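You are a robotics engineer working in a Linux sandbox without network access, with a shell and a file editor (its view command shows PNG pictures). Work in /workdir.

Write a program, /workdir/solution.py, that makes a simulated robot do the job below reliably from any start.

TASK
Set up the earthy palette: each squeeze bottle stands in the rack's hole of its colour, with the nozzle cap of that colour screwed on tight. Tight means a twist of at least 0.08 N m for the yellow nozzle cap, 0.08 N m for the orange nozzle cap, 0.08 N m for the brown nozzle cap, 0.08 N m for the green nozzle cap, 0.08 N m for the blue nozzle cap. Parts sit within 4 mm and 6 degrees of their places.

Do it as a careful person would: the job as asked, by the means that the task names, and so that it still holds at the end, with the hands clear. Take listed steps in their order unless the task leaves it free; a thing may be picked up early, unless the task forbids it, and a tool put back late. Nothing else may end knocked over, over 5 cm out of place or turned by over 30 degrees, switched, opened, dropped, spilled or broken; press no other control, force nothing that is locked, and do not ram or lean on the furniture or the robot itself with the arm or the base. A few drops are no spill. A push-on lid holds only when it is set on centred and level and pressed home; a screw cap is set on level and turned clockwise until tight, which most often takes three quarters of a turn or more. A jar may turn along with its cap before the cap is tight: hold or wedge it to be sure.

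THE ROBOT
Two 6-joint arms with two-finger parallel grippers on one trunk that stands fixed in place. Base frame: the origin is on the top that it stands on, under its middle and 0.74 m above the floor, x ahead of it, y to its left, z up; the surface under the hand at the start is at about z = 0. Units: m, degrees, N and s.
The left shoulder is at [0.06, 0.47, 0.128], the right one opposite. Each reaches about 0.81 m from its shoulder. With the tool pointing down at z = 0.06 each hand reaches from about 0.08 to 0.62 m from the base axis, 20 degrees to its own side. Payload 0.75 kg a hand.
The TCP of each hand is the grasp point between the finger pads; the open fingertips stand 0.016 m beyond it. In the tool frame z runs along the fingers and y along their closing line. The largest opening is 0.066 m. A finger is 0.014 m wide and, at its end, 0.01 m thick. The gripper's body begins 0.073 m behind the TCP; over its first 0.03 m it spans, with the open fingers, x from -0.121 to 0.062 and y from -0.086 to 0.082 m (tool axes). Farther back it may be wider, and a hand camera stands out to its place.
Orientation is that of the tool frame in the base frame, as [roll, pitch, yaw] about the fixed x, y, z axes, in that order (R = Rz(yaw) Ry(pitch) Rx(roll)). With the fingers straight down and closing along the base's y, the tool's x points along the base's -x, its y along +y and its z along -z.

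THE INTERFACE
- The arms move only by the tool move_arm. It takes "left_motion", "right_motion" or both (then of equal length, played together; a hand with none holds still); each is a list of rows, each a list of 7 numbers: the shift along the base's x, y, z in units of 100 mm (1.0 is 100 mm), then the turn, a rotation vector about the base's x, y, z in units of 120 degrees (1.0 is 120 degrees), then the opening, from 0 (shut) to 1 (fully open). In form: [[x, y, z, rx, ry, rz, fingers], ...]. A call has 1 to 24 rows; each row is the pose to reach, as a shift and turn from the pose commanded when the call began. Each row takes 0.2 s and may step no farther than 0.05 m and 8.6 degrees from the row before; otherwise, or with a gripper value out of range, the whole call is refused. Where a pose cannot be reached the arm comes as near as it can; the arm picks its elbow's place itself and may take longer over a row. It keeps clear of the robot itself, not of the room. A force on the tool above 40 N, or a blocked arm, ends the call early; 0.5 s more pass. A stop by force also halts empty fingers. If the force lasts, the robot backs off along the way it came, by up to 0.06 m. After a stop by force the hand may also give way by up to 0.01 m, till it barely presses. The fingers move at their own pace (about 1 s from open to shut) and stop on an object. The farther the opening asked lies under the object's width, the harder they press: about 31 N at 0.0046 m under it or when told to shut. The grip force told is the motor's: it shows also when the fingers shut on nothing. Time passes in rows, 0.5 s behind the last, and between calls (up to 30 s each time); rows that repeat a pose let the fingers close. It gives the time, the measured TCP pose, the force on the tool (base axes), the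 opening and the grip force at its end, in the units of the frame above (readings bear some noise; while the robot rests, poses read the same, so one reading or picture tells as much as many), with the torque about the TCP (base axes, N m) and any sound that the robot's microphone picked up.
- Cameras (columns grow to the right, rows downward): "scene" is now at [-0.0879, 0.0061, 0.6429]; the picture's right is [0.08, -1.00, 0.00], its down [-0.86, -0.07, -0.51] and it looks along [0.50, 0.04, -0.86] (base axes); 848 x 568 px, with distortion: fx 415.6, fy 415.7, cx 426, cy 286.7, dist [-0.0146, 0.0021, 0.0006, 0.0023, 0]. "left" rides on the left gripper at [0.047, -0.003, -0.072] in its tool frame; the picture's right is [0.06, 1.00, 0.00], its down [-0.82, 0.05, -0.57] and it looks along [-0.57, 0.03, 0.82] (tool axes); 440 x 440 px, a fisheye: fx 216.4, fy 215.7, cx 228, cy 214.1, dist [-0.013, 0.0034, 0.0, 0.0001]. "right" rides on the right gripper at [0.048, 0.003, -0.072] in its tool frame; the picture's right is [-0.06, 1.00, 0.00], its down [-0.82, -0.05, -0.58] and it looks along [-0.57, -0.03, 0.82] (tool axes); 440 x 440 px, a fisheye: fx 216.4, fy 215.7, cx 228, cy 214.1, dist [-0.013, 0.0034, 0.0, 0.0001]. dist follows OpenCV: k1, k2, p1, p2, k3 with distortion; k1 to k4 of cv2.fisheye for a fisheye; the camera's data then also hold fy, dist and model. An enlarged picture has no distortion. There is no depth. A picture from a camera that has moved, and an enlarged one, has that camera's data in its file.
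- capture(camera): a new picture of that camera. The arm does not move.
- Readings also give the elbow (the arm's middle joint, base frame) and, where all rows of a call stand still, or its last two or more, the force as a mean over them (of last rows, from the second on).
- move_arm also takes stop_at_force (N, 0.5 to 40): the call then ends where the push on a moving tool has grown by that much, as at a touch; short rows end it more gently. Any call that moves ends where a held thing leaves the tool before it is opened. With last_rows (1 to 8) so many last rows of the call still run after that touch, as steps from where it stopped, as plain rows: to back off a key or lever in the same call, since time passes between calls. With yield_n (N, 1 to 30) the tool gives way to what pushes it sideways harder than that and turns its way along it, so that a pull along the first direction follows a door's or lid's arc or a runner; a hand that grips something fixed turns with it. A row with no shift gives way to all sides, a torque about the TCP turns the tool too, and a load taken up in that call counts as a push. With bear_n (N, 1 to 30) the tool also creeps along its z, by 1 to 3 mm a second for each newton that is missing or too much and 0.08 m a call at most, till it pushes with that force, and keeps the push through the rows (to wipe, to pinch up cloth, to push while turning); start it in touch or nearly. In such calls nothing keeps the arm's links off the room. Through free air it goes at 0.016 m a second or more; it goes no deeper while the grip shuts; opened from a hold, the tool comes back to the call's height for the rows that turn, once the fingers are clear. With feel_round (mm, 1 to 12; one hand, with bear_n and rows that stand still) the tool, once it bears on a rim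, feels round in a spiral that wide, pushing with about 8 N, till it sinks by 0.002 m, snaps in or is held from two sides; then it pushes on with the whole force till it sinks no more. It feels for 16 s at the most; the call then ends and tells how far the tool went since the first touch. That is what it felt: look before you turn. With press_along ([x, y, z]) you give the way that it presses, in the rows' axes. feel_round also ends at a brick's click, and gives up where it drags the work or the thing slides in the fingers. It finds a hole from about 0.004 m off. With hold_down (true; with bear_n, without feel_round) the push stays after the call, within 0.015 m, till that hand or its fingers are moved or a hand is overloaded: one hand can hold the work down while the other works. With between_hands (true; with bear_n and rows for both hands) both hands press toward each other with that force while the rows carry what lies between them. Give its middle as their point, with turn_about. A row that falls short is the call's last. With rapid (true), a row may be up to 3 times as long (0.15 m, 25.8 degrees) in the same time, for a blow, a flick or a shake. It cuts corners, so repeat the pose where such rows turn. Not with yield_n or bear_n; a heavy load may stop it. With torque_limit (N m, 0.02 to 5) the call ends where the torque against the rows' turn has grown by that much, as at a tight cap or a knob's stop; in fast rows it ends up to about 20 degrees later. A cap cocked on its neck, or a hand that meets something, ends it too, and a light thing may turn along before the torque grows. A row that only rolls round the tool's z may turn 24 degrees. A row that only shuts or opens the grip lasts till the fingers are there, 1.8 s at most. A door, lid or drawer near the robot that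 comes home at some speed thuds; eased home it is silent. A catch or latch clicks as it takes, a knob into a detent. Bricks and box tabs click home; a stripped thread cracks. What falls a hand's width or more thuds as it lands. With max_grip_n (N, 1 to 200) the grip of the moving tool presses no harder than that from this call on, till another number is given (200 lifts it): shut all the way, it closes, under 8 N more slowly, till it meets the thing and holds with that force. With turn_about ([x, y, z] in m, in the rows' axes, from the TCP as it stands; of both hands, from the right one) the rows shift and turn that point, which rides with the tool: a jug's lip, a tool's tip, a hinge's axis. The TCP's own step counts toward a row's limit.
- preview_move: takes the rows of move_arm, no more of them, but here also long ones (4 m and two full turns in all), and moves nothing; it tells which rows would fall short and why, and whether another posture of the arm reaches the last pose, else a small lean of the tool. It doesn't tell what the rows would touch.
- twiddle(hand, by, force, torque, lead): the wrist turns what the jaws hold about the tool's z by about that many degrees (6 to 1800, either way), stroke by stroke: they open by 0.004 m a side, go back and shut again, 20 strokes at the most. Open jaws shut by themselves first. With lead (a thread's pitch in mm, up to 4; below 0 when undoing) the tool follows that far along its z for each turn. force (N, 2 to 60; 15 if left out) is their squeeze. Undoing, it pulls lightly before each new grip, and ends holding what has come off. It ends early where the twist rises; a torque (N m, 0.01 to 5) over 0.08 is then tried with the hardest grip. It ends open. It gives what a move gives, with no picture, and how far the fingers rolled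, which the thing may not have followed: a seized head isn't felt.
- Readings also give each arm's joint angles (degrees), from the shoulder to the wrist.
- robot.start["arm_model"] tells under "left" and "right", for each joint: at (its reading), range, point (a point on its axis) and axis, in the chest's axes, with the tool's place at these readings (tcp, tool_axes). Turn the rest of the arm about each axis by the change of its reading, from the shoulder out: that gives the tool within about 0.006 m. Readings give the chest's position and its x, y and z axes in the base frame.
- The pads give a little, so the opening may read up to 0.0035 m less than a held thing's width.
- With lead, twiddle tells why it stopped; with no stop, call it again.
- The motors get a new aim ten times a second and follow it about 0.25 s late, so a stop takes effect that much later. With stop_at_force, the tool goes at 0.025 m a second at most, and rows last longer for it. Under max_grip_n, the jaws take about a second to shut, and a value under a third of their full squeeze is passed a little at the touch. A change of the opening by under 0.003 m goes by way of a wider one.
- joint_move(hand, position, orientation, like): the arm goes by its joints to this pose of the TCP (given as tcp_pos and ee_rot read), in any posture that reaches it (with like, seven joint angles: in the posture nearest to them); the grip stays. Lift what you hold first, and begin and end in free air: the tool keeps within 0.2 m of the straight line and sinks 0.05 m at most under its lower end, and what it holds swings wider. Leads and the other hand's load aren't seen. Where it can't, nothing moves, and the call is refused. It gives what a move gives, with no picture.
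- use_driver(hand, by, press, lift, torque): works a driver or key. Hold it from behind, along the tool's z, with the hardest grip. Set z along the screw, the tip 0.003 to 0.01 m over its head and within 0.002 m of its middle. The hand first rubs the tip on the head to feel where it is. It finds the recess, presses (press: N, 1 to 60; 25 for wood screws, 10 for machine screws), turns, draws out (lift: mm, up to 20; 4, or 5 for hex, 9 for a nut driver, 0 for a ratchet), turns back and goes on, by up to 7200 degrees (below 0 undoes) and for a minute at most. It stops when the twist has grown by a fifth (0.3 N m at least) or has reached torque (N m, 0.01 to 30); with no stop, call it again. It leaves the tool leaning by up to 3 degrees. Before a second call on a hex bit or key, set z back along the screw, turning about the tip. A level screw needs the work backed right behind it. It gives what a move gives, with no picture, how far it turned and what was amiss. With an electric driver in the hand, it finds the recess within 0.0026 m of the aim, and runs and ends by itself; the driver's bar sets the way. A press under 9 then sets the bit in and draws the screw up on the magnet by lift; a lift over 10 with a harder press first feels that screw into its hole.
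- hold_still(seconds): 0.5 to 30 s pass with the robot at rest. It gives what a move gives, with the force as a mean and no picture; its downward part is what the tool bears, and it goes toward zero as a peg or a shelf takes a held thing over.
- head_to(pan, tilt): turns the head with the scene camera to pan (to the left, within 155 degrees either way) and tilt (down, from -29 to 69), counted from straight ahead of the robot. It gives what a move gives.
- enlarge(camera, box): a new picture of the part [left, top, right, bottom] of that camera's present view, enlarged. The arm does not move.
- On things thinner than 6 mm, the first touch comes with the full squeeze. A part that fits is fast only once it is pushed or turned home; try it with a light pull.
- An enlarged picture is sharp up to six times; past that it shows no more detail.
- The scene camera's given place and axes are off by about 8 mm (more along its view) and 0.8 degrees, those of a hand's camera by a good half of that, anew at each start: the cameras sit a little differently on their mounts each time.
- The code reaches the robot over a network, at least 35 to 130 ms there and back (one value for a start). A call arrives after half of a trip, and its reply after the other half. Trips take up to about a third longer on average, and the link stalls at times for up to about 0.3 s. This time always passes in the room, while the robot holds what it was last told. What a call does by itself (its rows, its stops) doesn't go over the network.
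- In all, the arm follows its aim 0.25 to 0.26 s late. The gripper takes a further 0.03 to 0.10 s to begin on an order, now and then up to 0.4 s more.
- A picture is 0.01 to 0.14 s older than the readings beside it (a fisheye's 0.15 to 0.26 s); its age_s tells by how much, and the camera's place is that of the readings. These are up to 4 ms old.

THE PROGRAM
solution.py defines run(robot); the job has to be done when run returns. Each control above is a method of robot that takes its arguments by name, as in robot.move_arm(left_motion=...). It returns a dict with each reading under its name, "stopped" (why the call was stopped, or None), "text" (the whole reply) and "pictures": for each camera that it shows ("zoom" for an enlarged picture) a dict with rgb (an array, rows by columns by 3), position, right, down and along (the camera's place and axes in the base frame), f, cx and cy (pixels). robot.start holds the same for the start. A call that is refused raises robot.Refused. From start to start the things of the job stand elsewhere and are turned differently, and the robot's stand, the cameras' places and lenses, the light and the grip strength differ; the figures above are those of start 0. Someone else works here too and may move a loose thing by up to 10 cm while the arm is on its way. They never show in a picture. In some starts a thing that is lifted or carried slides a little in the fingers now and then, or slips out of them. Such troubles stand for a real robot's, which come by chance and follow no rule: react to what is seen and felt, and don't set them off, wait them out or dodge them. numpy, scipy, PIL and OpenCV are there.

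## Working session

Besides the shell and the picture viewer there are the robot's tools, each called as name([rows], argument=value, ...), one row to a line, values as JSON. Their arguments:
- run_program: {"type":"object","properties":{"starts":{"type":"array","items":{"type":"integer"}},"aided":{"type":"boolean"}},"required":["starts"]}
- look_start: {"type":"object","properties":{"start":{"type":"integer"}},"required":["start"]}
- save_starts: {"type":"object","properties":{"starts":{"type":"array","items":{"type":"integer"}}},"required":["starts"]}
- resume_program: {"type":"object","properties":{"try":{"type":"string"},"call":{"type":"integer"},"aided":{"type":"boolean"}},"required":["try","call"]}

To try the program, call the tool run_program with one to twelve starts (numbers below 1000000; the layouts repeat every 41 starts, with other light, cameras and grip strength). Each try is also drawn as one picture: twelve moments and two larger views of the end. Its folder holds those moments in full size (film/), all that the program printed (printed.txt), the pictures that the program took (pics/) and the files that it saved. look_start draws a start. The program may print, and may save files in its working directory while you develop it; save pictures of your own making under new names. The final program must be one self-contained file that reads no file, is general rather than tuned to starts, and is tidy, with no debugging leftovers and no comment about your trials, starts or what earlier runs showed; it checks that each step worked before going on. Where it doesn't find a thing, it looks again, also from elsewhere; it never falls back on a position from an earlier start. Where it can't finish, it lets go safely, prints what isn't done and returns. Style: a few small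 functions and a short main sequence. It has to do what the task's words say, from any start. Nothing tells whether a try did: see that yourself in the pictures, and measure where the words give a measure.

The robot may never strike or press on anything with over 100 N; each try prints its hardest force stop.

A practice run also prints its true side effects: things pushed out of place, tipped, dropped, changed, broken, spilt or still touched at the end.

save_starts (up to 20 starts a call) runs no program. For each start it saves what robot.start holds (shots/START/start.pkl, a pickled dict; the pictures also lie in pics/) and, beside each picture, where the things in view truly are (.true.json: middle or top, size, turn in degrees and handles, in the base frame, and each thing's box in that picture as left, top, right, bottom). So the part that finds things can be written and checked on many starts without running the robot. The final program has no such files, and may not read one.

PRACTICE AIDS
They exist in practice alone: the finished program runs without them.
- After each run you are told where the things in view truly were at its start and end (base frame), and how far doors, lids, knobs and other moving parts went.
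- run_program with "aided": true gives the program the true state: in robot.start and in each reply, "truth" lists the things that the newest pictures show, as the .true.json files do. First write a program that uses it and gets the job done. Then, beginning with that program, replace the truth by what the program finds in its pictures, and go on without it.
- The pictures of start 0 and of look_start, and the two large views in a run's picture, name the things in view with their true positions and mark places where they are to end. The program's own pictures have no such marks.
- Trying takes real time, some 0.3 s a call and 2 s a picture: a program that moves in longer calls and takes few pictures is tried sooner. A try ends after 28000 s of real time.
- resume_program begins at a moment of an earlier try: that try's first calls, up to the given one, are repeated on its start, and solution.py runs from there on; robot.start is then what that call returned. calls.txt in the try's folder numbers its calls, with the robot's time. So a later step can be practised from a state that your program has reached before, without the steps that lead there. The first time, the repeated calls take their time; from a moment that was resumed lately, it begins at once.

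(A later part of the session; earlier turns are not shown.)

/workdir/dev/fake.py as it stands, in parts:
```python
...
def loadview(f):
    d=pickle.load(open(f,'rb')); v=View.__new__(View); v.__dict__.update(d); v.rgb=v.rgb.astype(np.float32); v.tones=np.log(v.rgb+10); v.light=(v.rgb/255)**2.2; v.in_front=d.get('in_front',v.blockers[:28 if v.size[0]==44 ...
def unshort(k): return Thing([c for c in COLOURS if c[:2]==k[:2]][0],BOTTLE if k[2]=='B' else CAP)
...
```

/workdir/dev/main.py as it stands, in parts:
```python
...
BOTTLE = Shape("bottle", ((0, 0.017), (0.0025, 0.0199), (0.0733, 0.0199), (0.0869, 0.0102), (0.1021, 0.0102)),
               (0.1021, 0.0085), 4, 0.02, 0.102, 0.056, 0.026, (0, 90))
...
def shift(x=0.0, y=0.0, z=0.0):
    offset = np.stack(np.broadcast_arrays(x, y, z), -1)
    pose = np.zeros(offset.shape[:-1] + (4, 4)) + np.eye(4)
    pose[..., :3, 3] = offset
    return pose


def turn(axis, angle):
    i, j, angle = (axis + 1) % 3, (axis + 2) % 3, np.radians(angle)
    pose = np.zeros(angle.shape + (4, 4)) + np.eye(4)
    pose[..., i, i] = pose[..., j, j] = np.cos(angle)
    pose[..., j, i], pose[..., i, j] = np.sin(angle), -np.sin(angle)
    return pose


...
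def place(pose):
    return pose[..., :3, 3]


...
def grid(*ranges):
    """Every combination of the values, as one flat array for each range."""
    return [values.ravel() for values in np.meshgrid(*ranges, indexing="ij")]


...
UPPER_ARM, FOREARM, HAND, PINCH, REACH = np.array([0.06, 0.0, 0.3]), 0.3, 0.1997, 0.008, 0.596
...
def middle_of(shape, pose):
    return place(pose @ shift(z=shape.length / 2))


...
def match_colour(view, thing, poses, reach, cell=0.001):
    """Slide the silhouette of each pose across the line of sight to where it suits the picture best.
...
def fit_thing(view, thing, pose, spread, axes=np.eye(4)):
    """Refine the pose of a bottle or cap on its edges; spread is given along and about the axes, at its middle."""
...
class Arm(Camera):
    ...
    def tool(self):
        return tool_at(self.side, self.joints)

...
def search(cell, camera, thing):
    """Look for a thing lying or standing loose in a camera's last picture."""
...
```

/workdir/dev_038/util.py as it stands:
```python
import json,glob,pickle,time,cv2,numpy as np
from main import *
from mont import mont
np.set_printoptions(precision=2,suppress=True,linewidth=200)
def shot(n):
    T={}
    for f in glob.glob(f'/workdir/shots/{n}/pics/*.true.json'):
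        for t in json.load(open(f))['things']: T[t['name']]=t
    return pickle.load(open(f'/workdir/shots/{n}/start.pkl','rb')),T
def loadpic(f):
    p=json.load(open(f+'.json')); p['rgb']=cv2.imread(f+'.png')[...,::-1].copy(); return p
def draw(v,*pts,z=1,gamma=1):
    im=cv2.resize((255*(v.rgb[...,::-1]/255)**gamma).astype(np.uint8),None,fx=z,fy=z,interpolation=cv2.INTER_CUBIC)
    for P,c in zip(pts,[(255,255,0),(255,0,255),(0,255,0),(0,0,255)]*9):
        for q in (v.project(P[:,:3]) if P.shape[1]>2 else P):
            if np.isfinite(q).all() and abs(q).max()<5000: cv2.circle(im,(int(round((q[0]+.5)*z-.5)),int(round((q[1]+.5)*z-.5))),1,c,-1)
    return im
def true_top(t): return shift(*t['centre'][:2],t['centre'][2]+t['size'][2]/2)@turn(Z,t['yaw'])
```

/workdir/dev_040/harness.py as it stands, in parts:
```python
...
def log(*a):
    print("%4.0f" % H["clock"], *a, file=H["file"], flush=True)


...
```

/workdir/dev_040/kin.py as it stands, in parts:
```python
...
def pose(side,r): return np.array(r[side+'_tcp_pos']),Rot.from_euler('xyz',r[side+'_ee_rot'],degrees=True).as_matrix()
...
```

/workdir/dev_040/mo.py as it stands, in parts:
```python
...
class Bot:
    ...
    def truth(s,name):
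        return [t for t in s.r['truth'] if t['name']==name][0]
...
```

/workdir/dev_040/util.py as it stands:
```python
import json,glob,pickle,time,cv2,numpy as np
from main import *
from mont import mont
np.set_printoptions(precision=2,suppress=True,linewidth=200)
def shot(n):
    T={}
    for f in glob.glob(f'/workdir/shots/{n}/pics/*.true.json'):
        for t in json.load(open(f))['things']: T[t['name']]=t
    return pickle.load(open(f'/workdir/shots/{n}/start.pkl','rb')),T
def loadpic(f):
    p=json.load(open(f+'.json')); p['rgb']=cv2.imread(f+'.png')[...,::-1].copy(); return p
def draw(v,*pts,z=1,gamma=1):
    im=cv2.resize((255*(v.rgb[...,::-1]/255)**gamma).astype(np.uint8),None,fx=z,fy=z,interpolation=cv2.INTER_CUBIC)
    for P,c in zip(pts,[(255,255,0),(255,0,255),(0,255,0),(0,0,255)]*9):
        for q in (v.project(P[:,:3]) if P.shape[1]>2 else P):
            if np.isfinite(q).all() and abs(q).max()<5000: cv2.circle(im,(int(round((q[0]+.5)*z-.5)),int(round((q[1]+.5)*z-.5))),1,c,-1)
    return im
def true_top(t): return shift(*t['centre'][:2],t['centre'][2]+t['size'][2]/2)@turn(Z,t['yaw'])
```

```bash
cd /workdir/dev; cat p7.py
```

```text
# ---------------------------------------------------------------- planning

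HOVER = 0.07
ANGLES = np.arange(-150, 151, 10)  # between the fingers and the axis of what they hold
Grasps = namedtuple("Grasps", "cost tool opening")  # arrays over arms and ANGLES
Move = namedtuple("Move", "cost thing arm grasp release target final")


def clearance(cell, arm, joints, hand, things=None):
    """For each posture, the least gap to all else.

    Everything but the fingers counts as 12 mm thicker. Heights over table and board are known so well that they count fourfold.
    """
    balls = arm_balls(arm.side, joints, hand)
    upper, first = len(UPPER_BALLS), len(UPPER_BALLS) + len(FORE_BALLS)
    centres, radii = balls[..., :3], balls[..., 3] + 0.012 * (np.arange(balls.shape[1]) < first + FINGERS.start)
    others = np.vstack([cell.robot_balls(arm), cell.thing_balls() if things is None else things])
    gaps = np.array([(cdist(row, others[:, :3]) - others[:, 3]).min(1) for row in centres])
    gaps = np.min([gaps] + [box_gap(box, centres) for box in cell.boxes()], 0)
    own = norm(centres[:, first:, None] - centres[:, None, :upper], axis=-1) - radii[:, None, :upper]
    gaps[:, first:] = np.minimum(gaps[:, first:], own.min(-1))
    height = 4 * (centres[..., 2] - radii)
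    return np.min([gaps - radii, height, np.maximum(height - 4 * BOARD[2], cell.board_gap(centres) - radii)], 0).min(1)


def gap_at(cell, arm, tool, things=None):
    """The clearance of the hand, as open as it is, at one pose; far below zero if that is out of reach."""
    joints = joints_for(arm.side, tool)
    return clearance(cell, arm, joints[None], hand_balls(arm.width), things)[0] if np.isfinite(joints).all() else -1.0


def hand_and_load(arm):
    hand = hand_balls(max(arm.width, arm.opening))
    return np.vstack([hand, moved_balls(arm.hold, thing_balls(arm.held.shape))]) if arm.held else hand


def detours(side, joints):
    """A posture, and others with the tool raised and drawn in or pushed out."""
    tool = tool_at(side, joints)
    lift, out = grid((0.03, 0.08, 0.14), (0, -0.07, 0.07, 0.14))
    offsets = np.outer(lift, UP) + np.outer(out, turn(Z, joints[0])[:3, 0])
    others = np.clip(joints_for(side, within_reach(side, shift(*offsets.T) @ tool)), *LIMITS)
    return np.vstack([joints, others[np.abs(others - joints).max(1) < 70]])


def find_route(cell, arm, start, goal, hand):
    """The shortest way between postures that keeps well clear, else the clearest; None if all of them touch."""
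    routes = [np.array([start, one, two, goal]) for one in detours(arm.side, start) for two in detours(arm.side, goal)]
    routes.sort(key=lambda route: norm(np.diff(route, axis=0)[:, :3], axis=1).sum())
    best, least = None, -0.02
    for route in routes:
        path = filled(route, 2.5)
        gaps = clearance(cell, arm, path, hand)
        gone = np.r_[0, np.cumsum(norm(np.diff(place(tool_at(arm.side, path)), axis=0), axis=1))]
        spare = (gaps - np.minimum(np.minimum(gaps[0] + 0.1 * gone, gaps[-1] + 0.1 * (gone[-1] - gone)), 0.025)).min()
        if spare > least and gaps.min() > min(gaps[0], gaps[-1], 0.005) - 0.003:
            best, least = route, spare
        if least > -0.002:
            break
    return best


def travel(cell, arm, goal):
    route = find_route(cell, arm, arm.joints, goal, hand_and_load(arm)) if np.isfinite(goal).all() else None
    if route is None:
        raise Setback(f"there is no free way for the {arm.side} arm")
    arm.follow(route[1:], 0.7, 1.0)


def park(cell, arm):
    if np.abs(arm.joints - parked(arm.side)).max() > 6:
        travel(cell, arm, parked(arm.side))


def strain(joints):
    """A cost for postures near the ends of the joints' ranges, above all for a stretched elbow."""
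    stretch = np.maximum(52 - joints[..., 2], 0) / 6
    return (((joints - LIMITS.mean(0)) / (LIMITS[1] - LIMITS.mean(0))) ** 4).sum(-1) + stretch ** 2


def rate_grasps(cell, thing, pose, angles=ANGLES, pitch=12, ahead=False):
    """For each arm and angle, the best way to have a thing between the fingers at a pose and to come from above."""
    shape = thing.shape
    things = np.vstack([cell.thing_balls(thing, ahead), moved_balls(pose, thing_balls(shape))])
    size = (len(cell.arms), len(ANGLES))
    grasps = Grasps(np.full(size, np.inf), np.zeros(size + (4, 4)), np.zeros(size))
    angle, spin = grid(angles, np.arange(0, 360, pitch))
    tools = pose @ hand_pose(shape.pinch * UP, spin, angle)
    tilts, slopes = 180 - tilt_of(tools), np.abs(tools[:, 2, 1])
    for index, arm in enumerate(cell.arms):
        joints = joints_for(arm.side, within_reach(arm.side, above(tools, HOVER * np.linspace(0, 1, 3)[:, None])))
        usable = allowed(joints).all(0) & allowed(joints_for(arm.side, above(tools, shape.overlap + 0.005)))
        usable &= (slopes < 0.45) & (tilts < 65)
        for opening in (2 * shape.radius + 0.024, 2 * shape.radius + 0.01) if usable.any() else ():
            gaps = clearance(cell, arm, joints[:, usable].reshape(-1, 6), hand_balls(opening), things).reshape(3, -1).min(0)
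            costs = 1 + (np.maximum(0.011 - gaps, 0) / 0.004) ** 2 + (tilts[usable] / 45) ** 2 + strain(joints[:, usable]).max(0)
            costs += 3 * slopes[usable] + 3 * (cdist(joints[1, usable], cell.mishaps, "chebyshev") < 14).sum(1)
            for which, gap, cost in zip(np.flatnonzero(usable), gaps, costs):
                slot = index, np.searchsorted(ANGLES, angle[which])
                if gap > -0.003 and cost < grasps.cost[slot]:
                    grasps.cost[slot], grasps.tool[slot], grasps.opening[slot] = cost, tools[which], opening
            usable[usable] = gaps < 0.005
            if not usable.any():
                break
    return grasps


def tipping_back(grasps):
    """The grasps for setting down a cap, which may lean by 20 degrees: it drops back on to its foot."""
    steps = np.arange(3)[:, None]
    sources = np.arange(len(ANGLES)) - np.sign(ANGLES) * np.minimum(steps, np.abs(ANGLES) // 10)
    costs = grasps.cost[:, sources] + 1.5 * steps
    chosen = np.arange(len(costs))[:, None], sources[costs.argmin(1), np.arange(len(ANGLES))]
    return Grasps(costs.min(1), grasps.tool[chosen], grasps.opening[chosen])


def free_spots(cell, thing, room):
    """Level places, well spread, with some room round them."""
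    x, y = grid(np.arange(0.1, 0.52, 0.015), np.arange(-0.42, 0.43, 0.015))
    points = np.c_[x, y, 0 * x + 0.035]
    balls = np.vstack([cell.robot_balls(), cell.thing_balls(thing)])
    gaps = np.min([(cdist(points, balls[:, :3]) - balls[:, 3]).min(1)] + [box_gap(box, points) for box in cell.boxes()], 0)
    usable = (gaps > room + 0.025) & (np.abs(cell.board_gap(points)) > room + 0.008)
    points[:, 2] = cell.floor_at(points)
    spots = []
    for point in points[usable][np.argsort(0.2 * np.abs(y[usable]) - np.minimum(gaps[usable], room + 0.05))]:
        if all(norm(point - spot) > 0.045 + 0.2 * abs(point[1]) for spot in spots):
            spots.append(point)
    return spots


def plan_move(cell, thing, stages):
    """The first move of the cheapest way to bring a thing to its place by way of so many stops; None if there is none.

    At a stop it is stood up, so that it can be gripped anew. With two stops it may also be laid down turned round,
    with three even so that it may tip over. That costs more, and so does a stop that it has had before.
    """
    shape, holder = thing.shape, [arm for arm in cell.arms if arm.held == thing]
    stops = [cell.goal(thing)]
    if stages > 0:
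        stops += [resting(shape, spot, 0, 0) for spot in free_spots(cell, thing, shape.radius)]
    if stages > 1:
        leans, pitch = (shape.rests[-1:], 45) if stages == 2 else (shape.rests[1:], 30)
        stops += [resting(shape, spot, yaw, lean) for spot in free_spots(cell, thing, shape.length / 2)
                  for yaw in range(0, 360, pitch) for lean in leans]
    takes = [rate_grasps(cell, thing, stops[0], ANGLES if shape is BOTTLE else [0])]
    takes += [rate_grasps(cell, thing, stop, pitch=30, ahead=shape is CAP) for stop in stops[1:]]
    leaves = [tipping_back(take) if shape is CAP and stop is not stops[0] and tilt_of(stop) < 1 else take
              for stop, take in zip(stops, takes)]
    take, leave = (np.array([grasps.cost for grasps in part]) for part in (takes, leaves))
    leave[(tilt_of(np.array(stops)) > 1) & (tilt_of(np.array(stops)) < shape.rests[-1] - 1)] += 6
    for earlier in cell.stops[thing]:
        leave[np.abs(stops - earlier).max((1, 2)) < 0.02] += 4
    remaining = np.r_[0, np.full(len(stops) - 1, np.inf)]
    for _ in range(stages):
        remaining[1:] = (take[1:] + (leave + remaining[:, None, None]).min(0)).min((1, 2))
    if holder or shape is CAP and Thing(thing.colour, BOTTLE) not in cell.placed:
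        remaining = np.r_[np.inf, np.minimum(remaining[1:], 100)]
    first = holding(cell, holder[0]) if holder else rate_grasps(cell, thing, cell.loose[thing])
    totals = first.cost + leave + remaining[:, None, None]
    stop, *slot = np.unravel_index(totals.argmin(), totals.shape)
    grasp, release = (Grasps(*(part[tuple(slot)] for part in grasps)) for grasps in (first, leaves[stop]))
    move = Move(totals.min(), thing, cell.arms[slot[0]], grasp, release, stops[stop], stop == 0)
    return move if np.isfinite(move.cost) else None


def holding(cell, arm):
    """The grasp that an arm already has, as the only one there is."""
    cost = np.full((len(cell.arms), len(ANGLES)), np.inf)
    angle = np.degrees(np.arctan2(arm.hold[0, 2], -arm.hold[2, 2]))
    cost[cell.arms.index(arm), np.abs(ANGLES - angle).argmin()] = 0
    return Grasps(cost, cost, cost)


def hemmed_in(cell, cap):
    """Whether a loose cap would be hard to get at, and harder than now, with all bottles in the rack."""
    later = rate_grasps(cell, cap, cell.loose[cap], ahead=True).cost.min()
    return later > 8 and later > rate_grasps(cell, cap, cell.loose[cap]).cost.min() + 3


def next_move(cell, things):
    """An easy move that brings one of the things nearer to its place, with as few stops as will do; or None."""
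    direct = [move for thing in things if (move := plan_move(cell, thing, 0)) and move.cost < 9]
    if direct:
        return min(direct, key=lambda move: move.cost)
    for stages, good_enough in ((1, 24), (2, 27), (3, np.inf)):
        for thing in things:
            move = plan_move(cell, thing, stages)
            if move and move.cost < good_enough:
                return move
    return None
```

```bash
cd /workdir/dev; cat p8.py p9.py
```

```text
# ---------------------------------------------------------------- handling

def hover_over(cell, arm, tool):
    """Go to above a tool pose and take a picture from there."""
    travel(cell, arm, joints_for(arm.side, within_reach(arm.side, above(tool, HOVER))))
    return arm.look()


def descend(arm, tool, height, tolerance):
    """Come straight down to some height over a tool pose, correcting on the way."""
    arm.settle(above(tool, HOVER - 0.01), 0.003)
    arm.settle(above(tool, height + 0.018), 0.003)
    arm.settle(above(tool, height), tolerance)


def rise(arm):
    arm.line(above(arm.tool, HOVER), learning=0.0)


def clamp(arm, thing):
    """Shut the fingers, and check that the thing is between them."""
    arm.grip(0)
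    if abs(arm.width - 2 * thing.shape.radius + 0.001) > 0.003:
        raise Setback(f"the fingers did not close on the {thing.colour} {thing.shape.name}")


def admitted(cell, arm, thing, tool):
    """The grasp, or one like it that the robot admits: rolled round the thing, slid along it, shallower or tighter."""
    pose = cell.loose[thing]
    roll, slide, back = grid((0, -6, 6, -12, 12, -18, 18), np.array([0, -0.11, 0.11]) * thing.shape.length, (0, 0.003))
    tools = pose @ shift(z=slide) @ turn(Z, roll) @ inv(pose) @ tool @ shift(z=-back)
    for opening in (arm.opening, 2 * thing.shape.radius + 0.006):
        if opening != arm.opening:
            arm.grip(opening)
        for tool, joints in zip(tools, joints_for(arm.side, above(tools, -0.002))):
            if np.isfinite(joints).all() and gap_at(cell, arm, tool, cell.thing_balls(thing)) > -0.006 and arm.admits(joints):
                return tool
    raise Setback(f"there is no room to grip the {thing.colour} {thing.shape.name}")


def pick(cell, move):
    """Look at a loose thing from close by, grip it and lift it."""
    arm, thing, expected = move.arm, move.thing, cell.loose[move.thing]
    arm.opening = move.grasp.opening
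    view = hover_over(cell, arm, move.grasp.tool)
    pose = locate(cell, view, thing, middle_of(thing.shape, expected), 0.025)
    if pose is None and not still_there(view, thing, expected):
        cell.forget(thing)
        search(cell, arm, thing)
        raise Setback(f"the {thing.colour} {thing.shape.name} is no longer there")
    cell.loose[thing] = pose = expected if pose is None else pose
    change = step_between(expected, pose)
    if norm(change[:3]) > 0.015 or norm(change[3:]) > 15:
        raise Setback(f"the {thing.colour} {thing.shape.name} lies otherwise than expected")
    tool = admitted(cell, arm, thing, pose @ inv(expected) @ move.grasp.tool)
    descend(arm, tool, 0, 0.0015)
    clamp(arm, thing)
    cell.forget(thing)
    arm.held, arm.hold = thing, inv(tool) @ pose
    rise(arm)
    check_hold(arm, arm.look())


def slipped(arm):
    return arm.held is not None and arm.width < 2 * arm.held.shape.radius - 0.005


def check_hold(arm, view):
    """Measure how the held thing sits between the fingers, where it may have slid or swung; False if that is not seen."""
    thing, tool = arm.held, arm.tool
    if slipped(arm):
        raise Setback(f"the {thing.colour} {thing.shape.name} has slipped")
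    slide, swing = grid((0, -0.006, 0.006, 0.013, 0.02), (0, -6, 6, -12, 12, -20, 20, -30, 30))
    swings = tool @ shift(z=PINCH + slide) @ turn(Y, swing) @ shift(z=-PINCH) @ arm.hold
    guesses = [*(shift(z=-np.array([0, 0.004, 0.008])) @ tool @ arm.hold), match_colour(view, thing, swings, 0.012)[0][2]]
    fits = [fit_thing(view, thing, pose, (0.004, 0.001, 0.004, 1, 5, 1), tool) for pose in guesses]
    fit = fits[np.argmax([fit.share + bonus for fit, bonus in zip(fits, (0.06, 0.04, 0.03, 0))])]
    if fit.share > 0.3:
        arm.hold = inv(tool) @ fit.pose
    view.in_front = np.vstack([view.in_front, moved_balls(tool @ arm.hold, thing_balls(thing.shape))])
    return fit.share > 0.3


def aligned(cell, arm, target, planned):
    """The tool pose nearest to a planned one that brings the held thing to a target."""
    axis = np.cross((planned @ arm.hold)[:3, 2], target[:3, 2])
    tool = nudge(np.r_[0, 0, 0, unit(axis) * np.degrees(np.arcsin(norm(axis)))]) @ planned
    tool = shift(*(place(target) - place(tool @ arm.hold))) @ tool
    if gap_at(cell, arm, tool) < -0.006:
        raise Setback(f"the {arm.held.colour} {arm.held.shape.name} cannot be put down as it is held")
    return tool


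def let_go(arm, opening):
    arm.grip(opening)
    arm.held = None
    rise(arm)


def set_down(cell, move):
    """Put the held thing down on a free spot."""
    arm, thing, tool = move.arm, move.thing, move.release.tool
    check_hold(arm, hover_over(cell, arm, tool))
    if thing.shape is BOTTLE:
        tool = aligned(cell, arm, move.target, tool)
    middle, lean = middle_of(thing.shape, tool @ arm.hold), tilt_of(tool @ arm.hold)
    spot = middle_of(thing.shape, move.target) * [1, 1, 0] + UP * cell.floor_at(place(move.target))
    tool = shift(*(middle_of(thing.shape, resting(thing.shape, spot, 0, lean)) - middle)) @ tool
    descend(arm, tool, 0.008, 0.002)
    arm.line(shift(z=-0.001) @ tool, 0.15, 0.0)
    cell.loose[thing] = move.target
    cell.stops[thing].append(move.target)
    let_go(arm, move.release.opening)


def sink(arm, tool, target):
    """Lower a part from just over its place, each step only if the one before met no resistance; True if it went in."""
    overlap = arm.held.shape.overlap
    for depth in (min(overlap / 2, 0.01), overlap, overlap + 0.001):
        arm.line(shift(z=overlap - depth) @ tool, 0.2, 0.0)
        trailing = place(arm.tool)[2] - place(tool)[2] - (overlap - depth)
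        if trailing > 0.0015 + overlap / 6 + depth / 20:
            check_hold(arm, arm.look())
            return place(arm.tool @ arm.hold)[2] - place(target)[2] < 0.4 * overlap
    return True


def check_rack(cell, view, thing, target):
    """Check that a thing's place in the rack is still where it was planned for."""
    track_rack(cell, view)
    if norm(place(cell.goal(thing)) - place(target)) > 0.012:
        raise Setback("the rack has been moved")


def neck_of(cell, view, thing):
    """Where a cap sits when it is slipped over its bottle's neck, as a picture shows that."""
    bottle = Thing(thing.colour, BOTTLE)
    view.block(cell.thing_balls(bottle))
    fit = fit_thing(view, bottle, cell.goal(bottle), (0.0015, 0.0015, 0.0003, 1.5, 1.5, 1))
    if fit.share < 0.35 and not still_there(view, bottle, cell.goal(bottle)):
        cell.forget(bottle)
        raise Setback(f"the {thing.colour} bottle is not seen in its hole")
    return shift(*place(fit.pose @ shift(z=BOTTLE.length - CAP.overlap)))


def fit_in(cell, move):
    """Put the held bottle into its hole, or slip the held cap over its bottle's neck."""
    arm, thing, shape = move.arm, move.thing, move.thing.shape
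    for attempt in range(4):
        view = hover_over(cell, arm, move.release.tool @ shift(-0.012))
        if not check_hold(arm, view):
            raise Setback(f"the {thing.colour} {shape.name} does not sit well in the fingers")
        check_rack(cell, view, thing, move.target)
        target = cell.goal(thing) if shape is BOTTLE else neck_of(cell, view, thing)
        arm.settle(shift(z=HOVER - 0.01) @ aligned(cell, arm, target, move.release.tool), 0.003)
        for x, y in [(0, 0), *circle(0.002 if shape is BOTTLE else 0.001, count=3)[:, :2] * (-1) ** attempt]:
            tool = shift(x, y) @ aligned(cell, arm, target, move.release.tool)
            arm.settle(shift(z=shape.overlap + 0.005) @ tool, 0.001)
            if sink(arm, tool, target):
                cell.placed.add(thing)
                return let_go(arm, move.release.opening)
            arm.line(shift(z=shape.overlap + 0.018) @ tool, learning=0.0)
    raise Setback(f"the {thing.colour} {shape.name} did not go into its place")


# ---------------------------------------------------------------- screwing on

CAP_OPENING, TIGHT = 0.042, 0.14  # the twist that is aimed at leaves a margin for the wrist's own friction


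def plan_strokes(cell, cap):
    """The arm that can best turn a cap, its tool pose at the start of a stroke and the length of a stroke."""
    options, twists = [], np.arange(-160, 161, 10)
    for arm in cell.arms:
        joints = np.tile(joints_for(arm.side, hand_pose(place(cell.goal(cap)) + CAP.pinch * UP, 0)), (len(twists), 1))
        joints[:, 5] = twists
        if allowed(joints[0]):
            free = clearance(cell, arm, joints, hand_balls(CAP_OPENING), cell.thing_balls(cap)) > 0.003
            for run in np.split(np.arange(len(twists)), np.flatnonzero(np.diff(free)) + 1):
                if free[run[0]] and len(run) > 3:
                    stroke = np.ptp(twists[run])
                    options.append((stroke - 30 * strain(joints[len(twists) // 2]), arm, tool_at(arm.side, joints[run[0]]), stroke))
    if not options:
        raise Setback(f"no hand has room to turn the {cap.colour} cap")
    return max(options, key=lambda option: option[0])[1:]


def stroke(arm, turned, room, force):
    """Turn a cap clockwise while bearing on it; gives how far it has turned in all, and whether it is tight."""
    start, twists = arm.joints, [0, 0, 0]
    try:
        arm.press(force)
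        while room > 0 and np.mean(twists[-3:]) < TIGHT:
            angle = min(room, max(FULL_THREAD - 20 - turned, 20))
            arm.spin(angle)
            turned, room = turned + angle, room - angle
            twists.append(arm.twist)
    except Setback:
        arm.follow(np.r_[start[:5], arm.joints[5]], 0.2, 0.0)  # the arm may have backed off with the bottle
        raise
    arm.press(0)
    return turned, np.mean(twists[-3:]) >= TIGHT


def tighten(cell, cap):
    """Screw a cap down; bearing on it keeps the bottle from turning along until the twist is well over what is asked."""
    (arm, tool, room), target = plan_strokes(cell, cap), cell.goal(cap)
    arm.opening = CAP_OPENING
    view = hover_over(cell, arm, tool)
    check_rack(cell, view, cap, target)
    seen = fit_in_place(cell, view, cap)
    tool = shift(*(place(seen.pose if seen.share > 0.35 else cell.goal(cap)) - place(target))[:2]) @ tool
    descend(arm, tool, 0, 0.001)
    cell.forget(cap)
    clamp(arm, cap)
    cell.placed.add(cap)
    turned = 0
    while turned < 2.5 * FULL_THREAD:
        turned, tight = stroke(arm, turned, room, np.interp(turned / FULL_THREAD, (0.5, 0.85, 1.3, 2), (15, 20, 24, 27)))
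        if tight:
            cell.tight.add(cap)
            return let_go(arm, CAP_OPENING)
        arm.grip(CAP_OPENING)
        arm.spin(-room)
        arm.settle(shift(z=-THREAD * min(turned / FULL_THREAD, 1)) @ tool, 0.001)
        clamp(arm, cap)
    raise Setback(f"the {cap.colour} cap did not get tight")


# ---------------------------------------------------------------- the job

def recover(cell):
    """After a setback: put down what hangs by its thin end, open a hand that holds nothing, and park both arms."""
    for arm in cell.arms:
        if slipped(arm):
            arm.grip(0)
            if arm.width > 0.003:
                arm.hold = arm.hold @ shift(z=arm.held.shape.pinch - arm.held.shape.length + 0.007)
                put_away(cell, arm)
            arm.held = None
        if np.abs(arm.joints - parked(arm.side)).max() > 6:
            cell.mishaps = np.vstack([cell.mishaps, arm.joints])
            if not arm.held and arm.opening == 0:
                arm.grip(min(arm.width + 0.015, WIDEST))
            if place(arm.tool)[2] < 0.2:
                rise(arm)
            park(cell, arm)
    for arm in cell.arms:
        arm.anchor()


def take_stock(cell):
    """Park the arms and bring what is known of the things up to date."""
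    if cell.holes is None:
        calibrate(cell)
    for arm in cell.arms:
        park(cell, arm)
    survey(cell)
    if cell.missing() and not cell.held() and cell.sweeps < 3:
        cell.sweeps += 1
        sweep(cell)


def choose_move(cell):
    """Bottles go before caps, but for caps that the bottles would hem in."""
    if cell.held():
        return next_move(cell, cell.held())
    bottles, caps = ([thing for thing in cell.loose if thing.shape is shape] for shape in (BOTTLE, CAP))
    return (next_move(cell, [cap for cap in caps if bottles and hemmed_in(cell, cap)]) or next_move(cell, bottles)
            or next_move(cell, [cap for cap in caps if Thing(cap.colour, BOTTLE) in cell.placed]))


def next_step(cell):
    """Do the next thing that the job needs; False if there is nothing more that can be done."""
    slack = [thing for thing in THINGS if thing.shape is CAP and thing in cell.placed - cell.tight]
    if slack and not cell.held():
        tighten(cell, slack[0])
        return True
    move = choose_move(cell)
    if move is None:
        return False
    if not cell.held():
        pick(cell, move)
    (fit_in if move.final else set_down)(cell, move)
    return True


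def put_away(cell, arm):
    """Lower what a hand is left holding until it touches what lies below, and let go."""
    if arm.held:
        tools = shift(z=-np.arange(0, 0.5, 0.002)) @ arm.tool
        load = moved_balls(tools @ arm.hold, thing_balls(arm.held.shape))
        gaps = np.minimum(load[..., 2] - cell.floor_at(load[..., :3]), box_gap(slab(cell.rack, RACK), load[..., :3]))
        with suppress(Setback):
            arm.line(tools[(gaps < load[..., 3]).any(1).argmax()], 0.15, 0.0)
        with suppress(Setback):
            let_go(arm, min(arm.width + 0.015, WIDEST))


def run(robot):
    cell, patience, upset = Cell(robot), 21, False
    for _ in range(80):
        try:
            if upset:
                recover(cell)
            upset = False
            take_stock(cell)
            if not cell.undone() or patience <= 0:
                break
            if not next_step(cell):
                patience, cell.sweeps = patience - 7, 0
        except (Setback, robot.Refused) as setback:
            print("Setback:", setback)
            patience, upset = patience - 1, True
    for arm in cell.arms:
        put_away(cell, arm)
    undone = ", ".join(f"{thing.colour} {thing.shape.name}" for thing in cell.undone())
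    print("Not done: " + undone if undone else "Done.")
```

```bash
cd /workdir/dev; cat harness.py build.py ed.py; cat t47.py; cat sv.py; ls
```

```text
# ================================================================ HARNESS (development only)
import traceback, pickle, sys
np.set_printoptions(precision=1, suppress=True, linewidth=200)
H = {"truth": {}, "clock": 0, "file": None, "cell": None}


def log(*a):
    print("%4.0f" % H["clock"], *a, file=H["file"], flush=True)


def tname(t):
    return f"{t.colour} {'squeeze bottle' if t.shape is BOTTLE else 'nozzle cap'}"


def short(t):
    return t.colour[:2] + t.shape.name[0].upper()


def terr(t, pose):
    tr = H["truth"].get(tname(t))
    if tr is None or pose is None:
        return "-"
    return f"{(carry(H.get('frame', np.eye(4)), middle_of(t.shape, pose)[None])[0] - tr['centre']) * 1000} tilt {tilt_of(pose):.0f}/{tr['tilt']}"


def rack_err(pose):
    t = H["truth"].get("paint bottle rack")
    return "-" if t is None else step_between(shift(*t["centre"][:2], 0.048) @ turn(Z, t["yaw"]), pose) * [1e3, 1e3, 1e3, 1, 1, 1]


class Spy:
    def __init__(self, robot):
        self.robot, self.start, self.Refused = robot, robot.start, robot.Refused
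        self.take(robot.start)

    def take(self, reply):
        H["clock"], H["reply"] = reply.get("clock", H["clock"]), reply
        H["fresh"] = {t["name"] for t in reply.get("truth") or []}
        for t in reply.get("truth") or []:
            H["truth"][t["name"]] = t
        if "sound" in reply["text"].lower() or "heard" in reply["text"].lower():
            log("SOUND", [l for l in reply["text"].split("\n") if "sound" in l.lower() or "heard" in l.lower()])
        if "out of reach" in reply["text"].lower():
            log("SHORT", [l[:200] for l in reply["text"].split("\n") if "short" in l.lower()])
        return reply

    def __getattr__(self, name):
        H["calls"] = H.get("calls", 0) + 1

        def call(**kw):
            reply = self.take(getattr(self.robot, name)(**kw))
            for side in SIDES:
                if side + "_motion" in kw and name == "move_arm":
                    print(H["calls"], "%.1f" % H["clock"], side[0], len(kw[side + "_motion"]), np.array(reply[side + "_tcp_pos"]) * 1000, "q", np.delete(reply[side + "_joint angles"], 2),
                          "F", reply[side + "_contact_force"], "T", reply[side + "_ft_torque"], "w %.1f" % (1000 * reply[side + "_grip_width"]), (reply["stopped"] or "")[:90], file=H["trace"], flush=True)
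            return reply
        return call


def wrap(name, after=None, before=None, owner=None):
    space = globals()
    inner = getattr(owner, name) if owner else space[name]

    def outer(*a, **k):
        if before:
            before(*a, **k)
        r = inner(*a, **k)
        if after:
            after(r, *a, **k)
        return r
    setattr(owner, name, outer) if owner else space.__setitem__(name, outer)


def keep(view, **more):
    H["kept"] = H.get("kept", 0) + 1
    data = dict(view.__dict__, **more)
    data["rgb"] = data["rgb"].astype(np.uint8)
    for k in ("tones", "paints", "light"):
        data.pop(k, None)
    data["truth"] = dict(H["truth"])
    pickle.dump(data, open("v%03d.pkl" % H["kept"], "wb"))
    return "v%03d" % H["kept"]


def cell_state(cell):
    return dict(rack=cell.rack, board=cell.board, leaflet=cell.leaflet, table=cell.table, loose={short(t): p for t, p in cell.loose.items()},
                placed=[short(t) for t in cell.placed], tight=[short(t) for t in cell.tight])


def after_cal(r, cell):
    log("  sightings", H["cal"], "holes ok", np.allclose(list(cell.holes.values()), HOLES_X))
    for c in [cell.head, *cell.arms]:
        log("  cal", c.name, c.errors * np.where(c.DOUBT < 0.1, 1000, 1), c.grey)
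    t = H["truth"].get("paint bottle rack")
    if t:
        H["frame"] = shift(*(np.array([*t["centre"][:2], 0.048]) - place(cell.rack)))
    lf, bd = H["truth"].get("palette leaflet"), H["truth"].get("bottle work board")
    log("  rack", rack_err(cell.rack), "board", bd and (place(cell.board) - bd["centre"]) * 1000, "leaflet", lf and (place(cell.leaflet) - lf["centre"]) * 1000, "table", cell.table.ravel() * 1000)


def on_sink(r, arm, tool, target):
    t = arm.held
    tr, tb = H["truth"].get(tname(t)), H["truth"].get(tname(Thing(t.colour, BOTTLE)))
    rel = "" if tr is None or t.shape is BOTTLE else f"true rel {(np.array(tr['centre']) - tb['centre']) * 1000} tilts {tr['tilt']} {tb['tilt']}"
    log("   sink", r, (place(arm.tool) - place(tool)) * 1000, rel)


def on_glide(r, arm, commands, speed):
    import sys
    up = sys._getframe(2).f_locals
    if "route" in up:
        pickle.dump(dict(side=arm.side, t=H["clock"], route=up["route"], lag=up["lag"], learning=up["learning"], sag=arm.sag.copy(), command=arm.command, reading=arm.reading, held=arm.held and short(arm.held)), H["moves"])
        H["moves"].flush()


wrap("glide", on_glide, owner=Arm)
wrap("calibrate", after_cal)
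wrap("find_rack", lambda r, view, *a: log("  find_rack %.2f" % r.share, rack_err(r.pose)))
wrap("adjust", lambda r, cell, s: (H.update(cal=H.get("cal", "") + " %.2f:%.1f" % (s[-1][2].share, r.max())), keep(s[-1][1])))
wrap("locate", lambda r, cell, view, thing, point, reach: log("  locate", short(thing), terr(thing, r) if r is not None else "NONE", keep(view, what=short(thing), point=point, reach=reach, cell=cell_state(cell))))
wrap("next_move", lambda m, cell, things: m and log("MOVE", short(m.thing), m.arm.side, "cost %.1f" % m.cost, "home" if m.final else place(m.target) * 1000, "lean %.0f" % tilt_of(m.target), "tilts", np.array([-1 if cell.held() else 180 - tilt_of(m.grasp.tool), 180 - tilt_of(m.release.tool)]), "real %.0f" % (time.time() - H["t0"])))
wrap("check_hold", lambda r, arm, view: log("   hold", terr(arm.held, arm.tool @ arm.hold), "pinch", place(arm.hold @ shift(z=arm.held.shape.pinch)) * 1000, arm.hold[:3, 2] * 57.3, r, keep(view, what=short(arm.held), tool=arm.tool, hold=arm.hold, prior=H["prior"], in_front=H["front"], cell=cell_state(H["cell"]))), before=lambda arm, view: H.update(prior=arm.hold, front=view.in_front))
wrap("neck_of", lambda r, cell, view, t: log("   neck", terr(Thing(t.colour, BOTTLE), r @ shift(z=CAP.overlap - BOTTLE.length)), "off hole", (place(r) - place(cell.goal(t))) * 1000, "rack", rack_err(cell.rack)))
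wrap("sink", on_sink)
wrap("fit_in_place", lambda r, cell, view, t: (r.share or sys._getframe(2).f_code.co_name != "locate") and log("   in place", short(t), "%.2f" % r.share, keep(view, what=short(t), cell=cell_state(cell))))
wrap("spin", lambda r, arm, angle: angle > 0 and log("    spin %.0f tz %.2f" % (angle, arm.twist), H["reply"][arm.side + "_contact_force"], H["truth"].get(tname(H["cap"]), {}).get("centre"), rel_yaw(H["cap"])), owner=Arm)
def rel_yaw(cap):
    a, b = (H["truth"].get(tname(t), {}).get("yaw") for t in (cap, Thing(cap.colour, BOTTLE)))
    return None if a is None or b is None else (b - a) % 360
wrap("tighten", lambda r, cell, cap: log("TIGHT", short(cap), "rel", rel_yaw(cap)), before=lambda cell, cap: (H.update(cap=cap), log("TIGHTEN", short(cap), "rel", rel_yaw(cap))))
wrap("admitted", lambda r, cell, arm, t, tool: (abs(r - tool).max() > 1e-6 or arm.opening < 2 * t.shape.radius + 0.007) and log("   admitted", step_between(tool, r) * [1e3, 1e3, 1e3, 1, 1, 1], arm.opening))
def on_setback(self, text):
    log("SETBACK", text[:250])
    H["setbacks"] = H.get("setbacks", 0) + 1
    if H["setbacks"] > MAX_SETBACKS:
        raise RuntimeError("too many setbacks")


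MAX_SETBACKS = 10
wrap("__init__", before=on_setback, owner=Setback)
wrap("still_there", lambda r, view, t, pose: r or log("  doubted", short(t), "placed" * (t in H["cell"].placed), terr(t, pose)))
def audit(r, cell):
    new = cell.placed - H.setdefault("audited", set())
    H["audited"] |= new
    for t in new:
        fit_in_place(cell, cell.head.close_up(place(cell.goal(t))), t)
wrap("survey", audit)
wrap("recover", before=lambda cell: log("RECOVER"))
wrap("sweep", before=lambda cell: log("SWEEP", [short(t) for t in cell.missing()]))
wrap("__init__", lambda r, cell, robot: H.update(cell=cell), owner=Cell)
job = run


def run(robot):
    H["file"], H["trace"], H["t0"] = open("log.txt", "w"), open("trace.txt", "w"), time.time()
    H["moves"] = open("moves.bin", "wb")
    try:
        job(Spy(robot))
    except Exception:
        log(traceback.format_exc())
        print("CRASH", traceback.format_exc().strip().split("\n")[-1][:100])
    log("END real %.0f cpu %.0f calls %d" % (time.time() - H["t0"], time.process_time(), H["calls"]))
import glob,sys
s=''.join(open(f).read() for f in sorted(glob.glob('/workdir/dev/p[0-9].py'))).rstrip()+'\n'
open('/workdir/dev/main.py','w').write(s)
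if len(sys.argv)>1: open('/workdir/solution.py','w').write(s+(open('/workdir/dev/harness.py').read() if sys.argv[1]=='dev' else ''))
def sub(f,a,b,n=1):
    f='/workdir/dev/'+f; s=open(f).read(); assert s.count(a)>=1,(f,a); assert n==0 or s.count(a)==1,('many',f,a); open(f,'w').write(s.replace(a,b))
def swap(f,a,b,new):
    f='/workdir/dev/'+f; s=open(f).read(); i=s.index(a); j=s.index(b,i+1) if b else len(s); open(f,'w').write(s[:i]+new+s[j:])
from fake import *
import sys,re
S=[]; inner=main.fit_thing
def spy(*a,**k):
    f=inner(*a,**k); S.append(f.share); return f
main.fit_thing=spy
R=[];Q=[]
for d in sorted(sum([glob.glob('/workdir/runs/%s_*'%r) for r in sys.argv[1:]],[])):
    for l in open(d+'/log.txt'):
        f=re.search(r'v\d\d\d',l)
        if ' hold ' in l:
            v=loadview(d+'/'+f[0]+'.pkl'); a=FakeArm('left'); a.held=unshort(v.what); a.tool=v.tool; a.hold=v.prior; a.width=.04; v.blockers=v.in_front; S.clear(); main.check_hold(a,v)
            R.append((max(S),d[14:],f[0],v.what))
        elif ' locate ' in l and 'NONE' not in l:
            v=loadview(d+'/'+f[0]+'.pkl'); S.clear(); main.fit_in_place=lambda *a: Fit(None,0,None); main.locate(cell_from(v.cell),v,unshort(v.what),v.point,v.reach)
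            Q.append((max(S,default=0),d[14:],f[0],v.what,'hand' if v.fisheye else 'head'))
print(len(R),np.percentile([r[0] for r in R],[1,5,50])); [print('%.2f'%r[0],*r[1:]) for r in sorted(R)[:8]]
print(len(Q),np.percentile([r[0] for r in Q],[1,5,50])); [print('%.2f'%r[0],*r[1:]) for r in sorted(Q)[:12]]
from fake import *
import sys
PAL=np.uint8([(0,220,240),(0,110,255),(20,40,90),(0,160,0),(255,0,0),(128,128,128),(170,200,210),(255,255,255)])
def show(f,z=2):
    v=loadview(f); c=cell_from(v.cell); th=unshort(v.what); pts=[]
    if hasattr(v,'hold'): P=v.tool@v.hold
    elif hasattr(v,'point'):
        b=v.blockers; P=locate(c,v,th,v.point,v.reach); v.blockers=b
    else: P=c.goal(th)
    if P is None:
        t=v.truth[f"{th.colour} {'squeeze bottle' if th.shape is BOTTLE else 'nozzle cap'}"]; P=shift(*t['centre'])@shift(z=-th.shape.length/2); print('NONE')
    o=carry(P,round_outline(th.shape,place(inv(P)@v.pose))[:,:3]); s=v.sees(o)
    return [draw(v,o[s],o[~s],z=z,gamma=.8),cv2.resize(PAL[v.paints],None,fx=z,fy=z,interpolation=0)]
if __name__=='__main__':
    d=sorted(glob.glob('/workdir/runs/'+sys.argv[1]+'*'))[-1]
    mont(sum((show(f'{d}/v{int(k):03d}.pkl') for k in sys.argv[2:]),[]),4 if len(sys.argv)>4 else 2,450 if len(sys.argv)>4 else 750)
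__pycache__
an1.py
an2.py
an3.py
an4.py
an5.py
an6.py
bench.py
build.py
c131.pkl
cal13.pkl
cal15.pkl
cols.pkl
dbg.py
e1.py
e10.py
e11.py
e2.py
e3.py
e4.py
e5.py
e6.py
e7.py
e8.py
e9.py
ed.py
exp1.py
fake.py
fitdims.py
furn.pkl
harness.py
kin.py
lying.txt
main.py
mo.py
mo2.py
mo3.py
mont.py
moves_all.pkl
p1.py
p2.py
p3.py
p4.py
p5.py
p6.py
p7.py
p8.py
p9.py
prof.py
reach.py
s1.out
s2.out
selfc.pkl
sn.py
sv.py
sv2.py
sv3.py
sv4.py
sv5.py
t1.py
t10.py
t11.py
t12.py
t13.py
t14.py
t15.py
t16.py
t17.py
t18.py
t19.py
t2.py
t20.py
t21.py
t22.py
t23.py
t24.py
t25.py
t26.py
t27.py
t28.py
t29.py
t3.py
t30.py
t31.py
t32.py
t33.py
t34.py
t35.py
t36.py
t37.py
t38.py
t39.py
t4.py
t40.py
t41.py
t42.py
t43.py
t44.py
t45.py
t46.py
t47.py
t5.py
t6.out
t6.py
t6_new_a.out
t6_new_b.out
t6_old_a.out
t6_old_b.out
t7.py
t8.py
t9.py
util.py
vis.py
x13.pkl
x15.pkl
yaws.pkl
```

```bash
cd /workdir/dev; cat fake.py; cat > t48.py <<'EOF'
from fake import *
import sys,re
def variants(v):
    thing=unshort(v.what); tool=v.tool; hold=v.prior; v.blockers=v.in_front
    out=[]
    for dz in (0,-0.004,-0.008,0.004,0.008):
        f=fit_thing(v,thing,shift(z=dz)@tool@hold,(0.004, 0.001, 0.004, 1, 5, 1),tool)
        out.append('%+d: %.2f %s'%(dz*1000,f.share,np.round(place(inv(tool)@f.pose@shift(z=thing.shape.pinch))*1000,1)))
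    return out
for f in sys.argv[2:]:
    d=sorted(glob.glob('/workdir/runs/'+sys.argv[1]+'*'))[-1]
    v=loadview(f'{d}/v{int(f):03d}.pkl'); print(f,v.what,*variants(v),sep='\n  ')
EOF
OMP_NUM_THREADS=1 python t48.py 044_start426 42 28; grep -n " hold " /workdir/runs/044_start426/log.txt | head -20
```

```text
from util import *
import main
class FakeArm:
    def __init__(s,side): s.side=side; s.joints=parked(side); s.width=s.opening=WIDEST; s.held=None; s.hold=None
def thing_of(k): return Thing(k.split()[0],BOTTLE if 'squeeze' in k else CAP)
def fake_cell(n):
    st,T=shot(n); c=Cell.__new__(Cell); c.arms=[FakeArm(s) for s in SIDES]
    c.rack=true_top(T['paint bottle rack']); c.mishaps=np.zeros((0,6)); c.stops={t:[] for t in THINGS}; c.holes=dict(zip(COLOURS,HOLES_X)); c.loose={}; c.placed=set(); c.tight=set()
    lf=T['palette leaflet']['centre'] if 'palette leaflet' in T else [.57,0,0]
    c.board=true_top(T['bottle work board']) if 'bottle work board' in T else shift(.306,-.03,.014)@turn(Z,-90)
    c.leaflet=shift(lf[0]-.0965,lf[1],0)@turn(Z,-90)@turn(X,62)
    b=place(c.board); c.table=np.array([[-.05,b[1]-.62],[b[0]+.365,b[1]+.62]])
    F=pickle.load(open('/workdir/dev/furn.pkl','rb'))[n]; c.board=F['board']; c.table=F['table'].copy(); c.table[0,1]=max(c.table[0,1],c.table[1,1]-1.26)
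    if n!=18: c.leaflet=F['leaflet']
    return c,T,st
def loadview(f):
    d=pickle.load(open(f,'rb')); v=View.__new__(View); v.__dict__.update(d); v.rgb=v.rgb.astype(np.float32); v.tones=np.log(v.rgb+10); v.light=(v.rgb/255)**2.2; v.in_front=d.get('in_front',v.blockers[:28 if v.size[0]==440 else 0]); return v
def unshort(k): return Thing([c for c in COLOURS if c[:2]==k[:2]][0],BOTTLE if k[2]=='B' else CAP)
def cell_from(st):
    c=Cell.__new__(Cell); c.arms=[FakeArm(s) for s in SIDES]; c.__dict__.update(st); c.stops={t:[] for t in THINGS}; c.mishaps=np.zeros((0,6)); c.holes=dict(zip(COLOURS,HOLES_X))
    c.loose={unshort(k):p for k,p in st['loose'].items()}; c.placed=set(map(unshort,st['placed'])); c.tight=set(map(unshort,st['tight'])); return c
42
  orB
  +0: 0.28 [-2.4  1.3 10.3]
  -4: 0.15 [-2.5  0.8 10. ]
  -8: 0.32 [-7.   1.1 14.6]
  +4: 0.24 [3.4 0.4 6.6]
  +8: 0.31 [4.1 0.6 5.8]
28
  brB
  +0: 0.34 [1.5 0.5 7.8]
  -4: 0.30 [ 0.9  0.2 10.4]
  -8: 0.30 [ 1.5  0.3 13. ]
  +4: 0.48 [0.2 1.2 3. ]
  +8: 0.37 [-1.6  0.7 -0.2]
21: 157    hold [ 0.3 -2.1  2.1] tilt 1/1 pinch [-1.6 -0.2  6. ] [  0.   -0.3 -57.3] True v025
26: 191    hold [-1.   0.1 -4. ] tilt 2/0 pinch [1.5 0.5 7.8] [ -7.8  -0.3 -56.8] True v028
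31: 226    hold [-1.1 -1.9  2.3] tilt 0/0 pinch [-0.2 -0.3  5.3] [ -9.   -0.5 -56.6] True v031
36: 272    hold [-1.5 -2.7  3.6] tilt 1/0 pinch [-1.  -0.6  7.1] [-44.2  -0.3 -36.5] True v034
42: 295    hold [ 1.2 -5.3  4.5] tilt 1/2 pinch [-0.1 -0.2  6.9] [-43.9  -0.2 -36.8] True v035
45: 325    hold [ 0.8 -2.8  1.5] tilt 0/0 pinch [ 1.2 -0.4  6.4] [ -0.4  -0.2 -57.3] True v037
50: 380    hold [-0.6 -5.5  1.8] tilt 88/89 pinch [-0.1 -0.1  6.2] [-56.8   0.5   7.4] True v040
53: 418    hold [-1.4  0.8 -7. ] tilt 3/0 pinch [-7.   1.1 14.6] [ 45.1  -0.9 -35.3] True v042
58: 451    hold [-3.   1.6  0.6] tilt 1/1 pinch [-1.3  1.9  3.5] [ -0.7   0.2 -57.3] True v045
73: 542    hold [-2.8  2.   1.2] tilt 1/1 pinch [0.7 2.4 2.9] [ -1.   -0.1 -57.3] True v049
75: 548    hold [-2.6  1.6  0.8] tilt 2/2 pinch [1.1 2.1 2.8] [  0.1   0.5 -57.3] True v050
77: 555    hold [-2.4  0.   1.9] tilt 1/1 pinch [1.7 2.1 1.9] [  0.4   0.5 -57.3] True v051
92: 655    hold [-1.7 -0.1  2.3] tilt 1/2 pinch [0.3 2.2 7.2] [-19.    0.5 -54.1] True v055
95: 684    hold [-0.5 -3.3  1.5] tilt 1/0 pinch [ 1.  -0.3  5.8] [ -0.9  -0.3 -57.3] True v057
110: 773    hold [-1.3  1.   2.9] tilt 2/1 pinch [-2.1  2.4  8. ] [ -0.3   0.8 -57.3] True v061
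113: 803    hold [ 0.4 -3.4  1.6] tilt 1/0 pinch [ 0.2 -0.4  8.9] [ -1.1  -0.5 -57.3] True v063
135: 918    hold [-1.2 -0.1  3. ] tilt 2/2 pinch [-0.2  2.3  7.7] [-11.    0.1 -56.2] True v069
138: 948    hold [ 1.  -3.4  2.2] tilt 1/1 pinch [ 1.1 -0.2  7.9] [ -0.6  -0.1 -57.3] True v071
```

```bash
cd /workdir/dev; cat > t49.py <<'EOF'
from fake import *
import sys,re
R=[]
for d in sorted(sum([glob.glob('/workdir/runs/%s_*'%r) for r in sys.argv[2:]],[])):
    for l in open(d+'/log.txt'):
        f=re.search(r'v\d\d\d',l)
        if ' hold ' in l:
            v=loadview(d+'/'+f[0]+'.pkl'); thing=unshort(v.what); tool=v.tool; hold=v.prior; v.blockers=v.in_front
            slide, swing = grid((0, -0.006, 0.006, 0.013, 0.02), (0, -6, 6, -12, 12, -20, 20, -30, 30))
            swings = tool @ shift(z=PINCH + slide) @ turn(Y, swing) @ shift(z=-PINCH) @ hold
            guesses=[*(shift(z=np.array([0,-.004,-.008,.004,.008]))@tool@hold),match_colour(view:=v, thing, swings, 0.012)[0][2]]
            fits=[fit_thing(v,thing,p,(0.004, 0.001, 0.004, 1, 5, 1),tool) for p in guesses]
            t=v.truth[f"{thing.colour} {'squeeze bottle' if thing.shape is BOTTLE else 'nozzle cap'}"]; rk=v.truth['paint bottle rack']
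            off=np.array([*rk['centre'][:2],.048])-place(v.cell['rack'])
            R.append(dict(d=d[14:],v=f[0],what=v.what,share=[x.share for x in fits],err=[(middle_of(thing.shape,x.pose)+off-t['centre'])*1000 for x in fits],
                 cover=[match_colour(v,thing,x.pose[None],0.001)[0][:2] for x in fits]))
pickle.dump(R,open(sys.argv[1],'wb'))
EOF
(OMP_NUM_THREADS=1 timeout 560 python t49.py h44.pkl 044 &  OMP_NUM_THREADS=1 timeout 560 python t49.py h42.pkl 042; wait); ls -la h4*.pkl
```

```text
-rw-r--r-- 1 agent agent 116470 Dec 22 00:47 h42.pkl
-rw-r--r-- 1 agent agent 104851 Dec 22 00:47 h44.pkl
```

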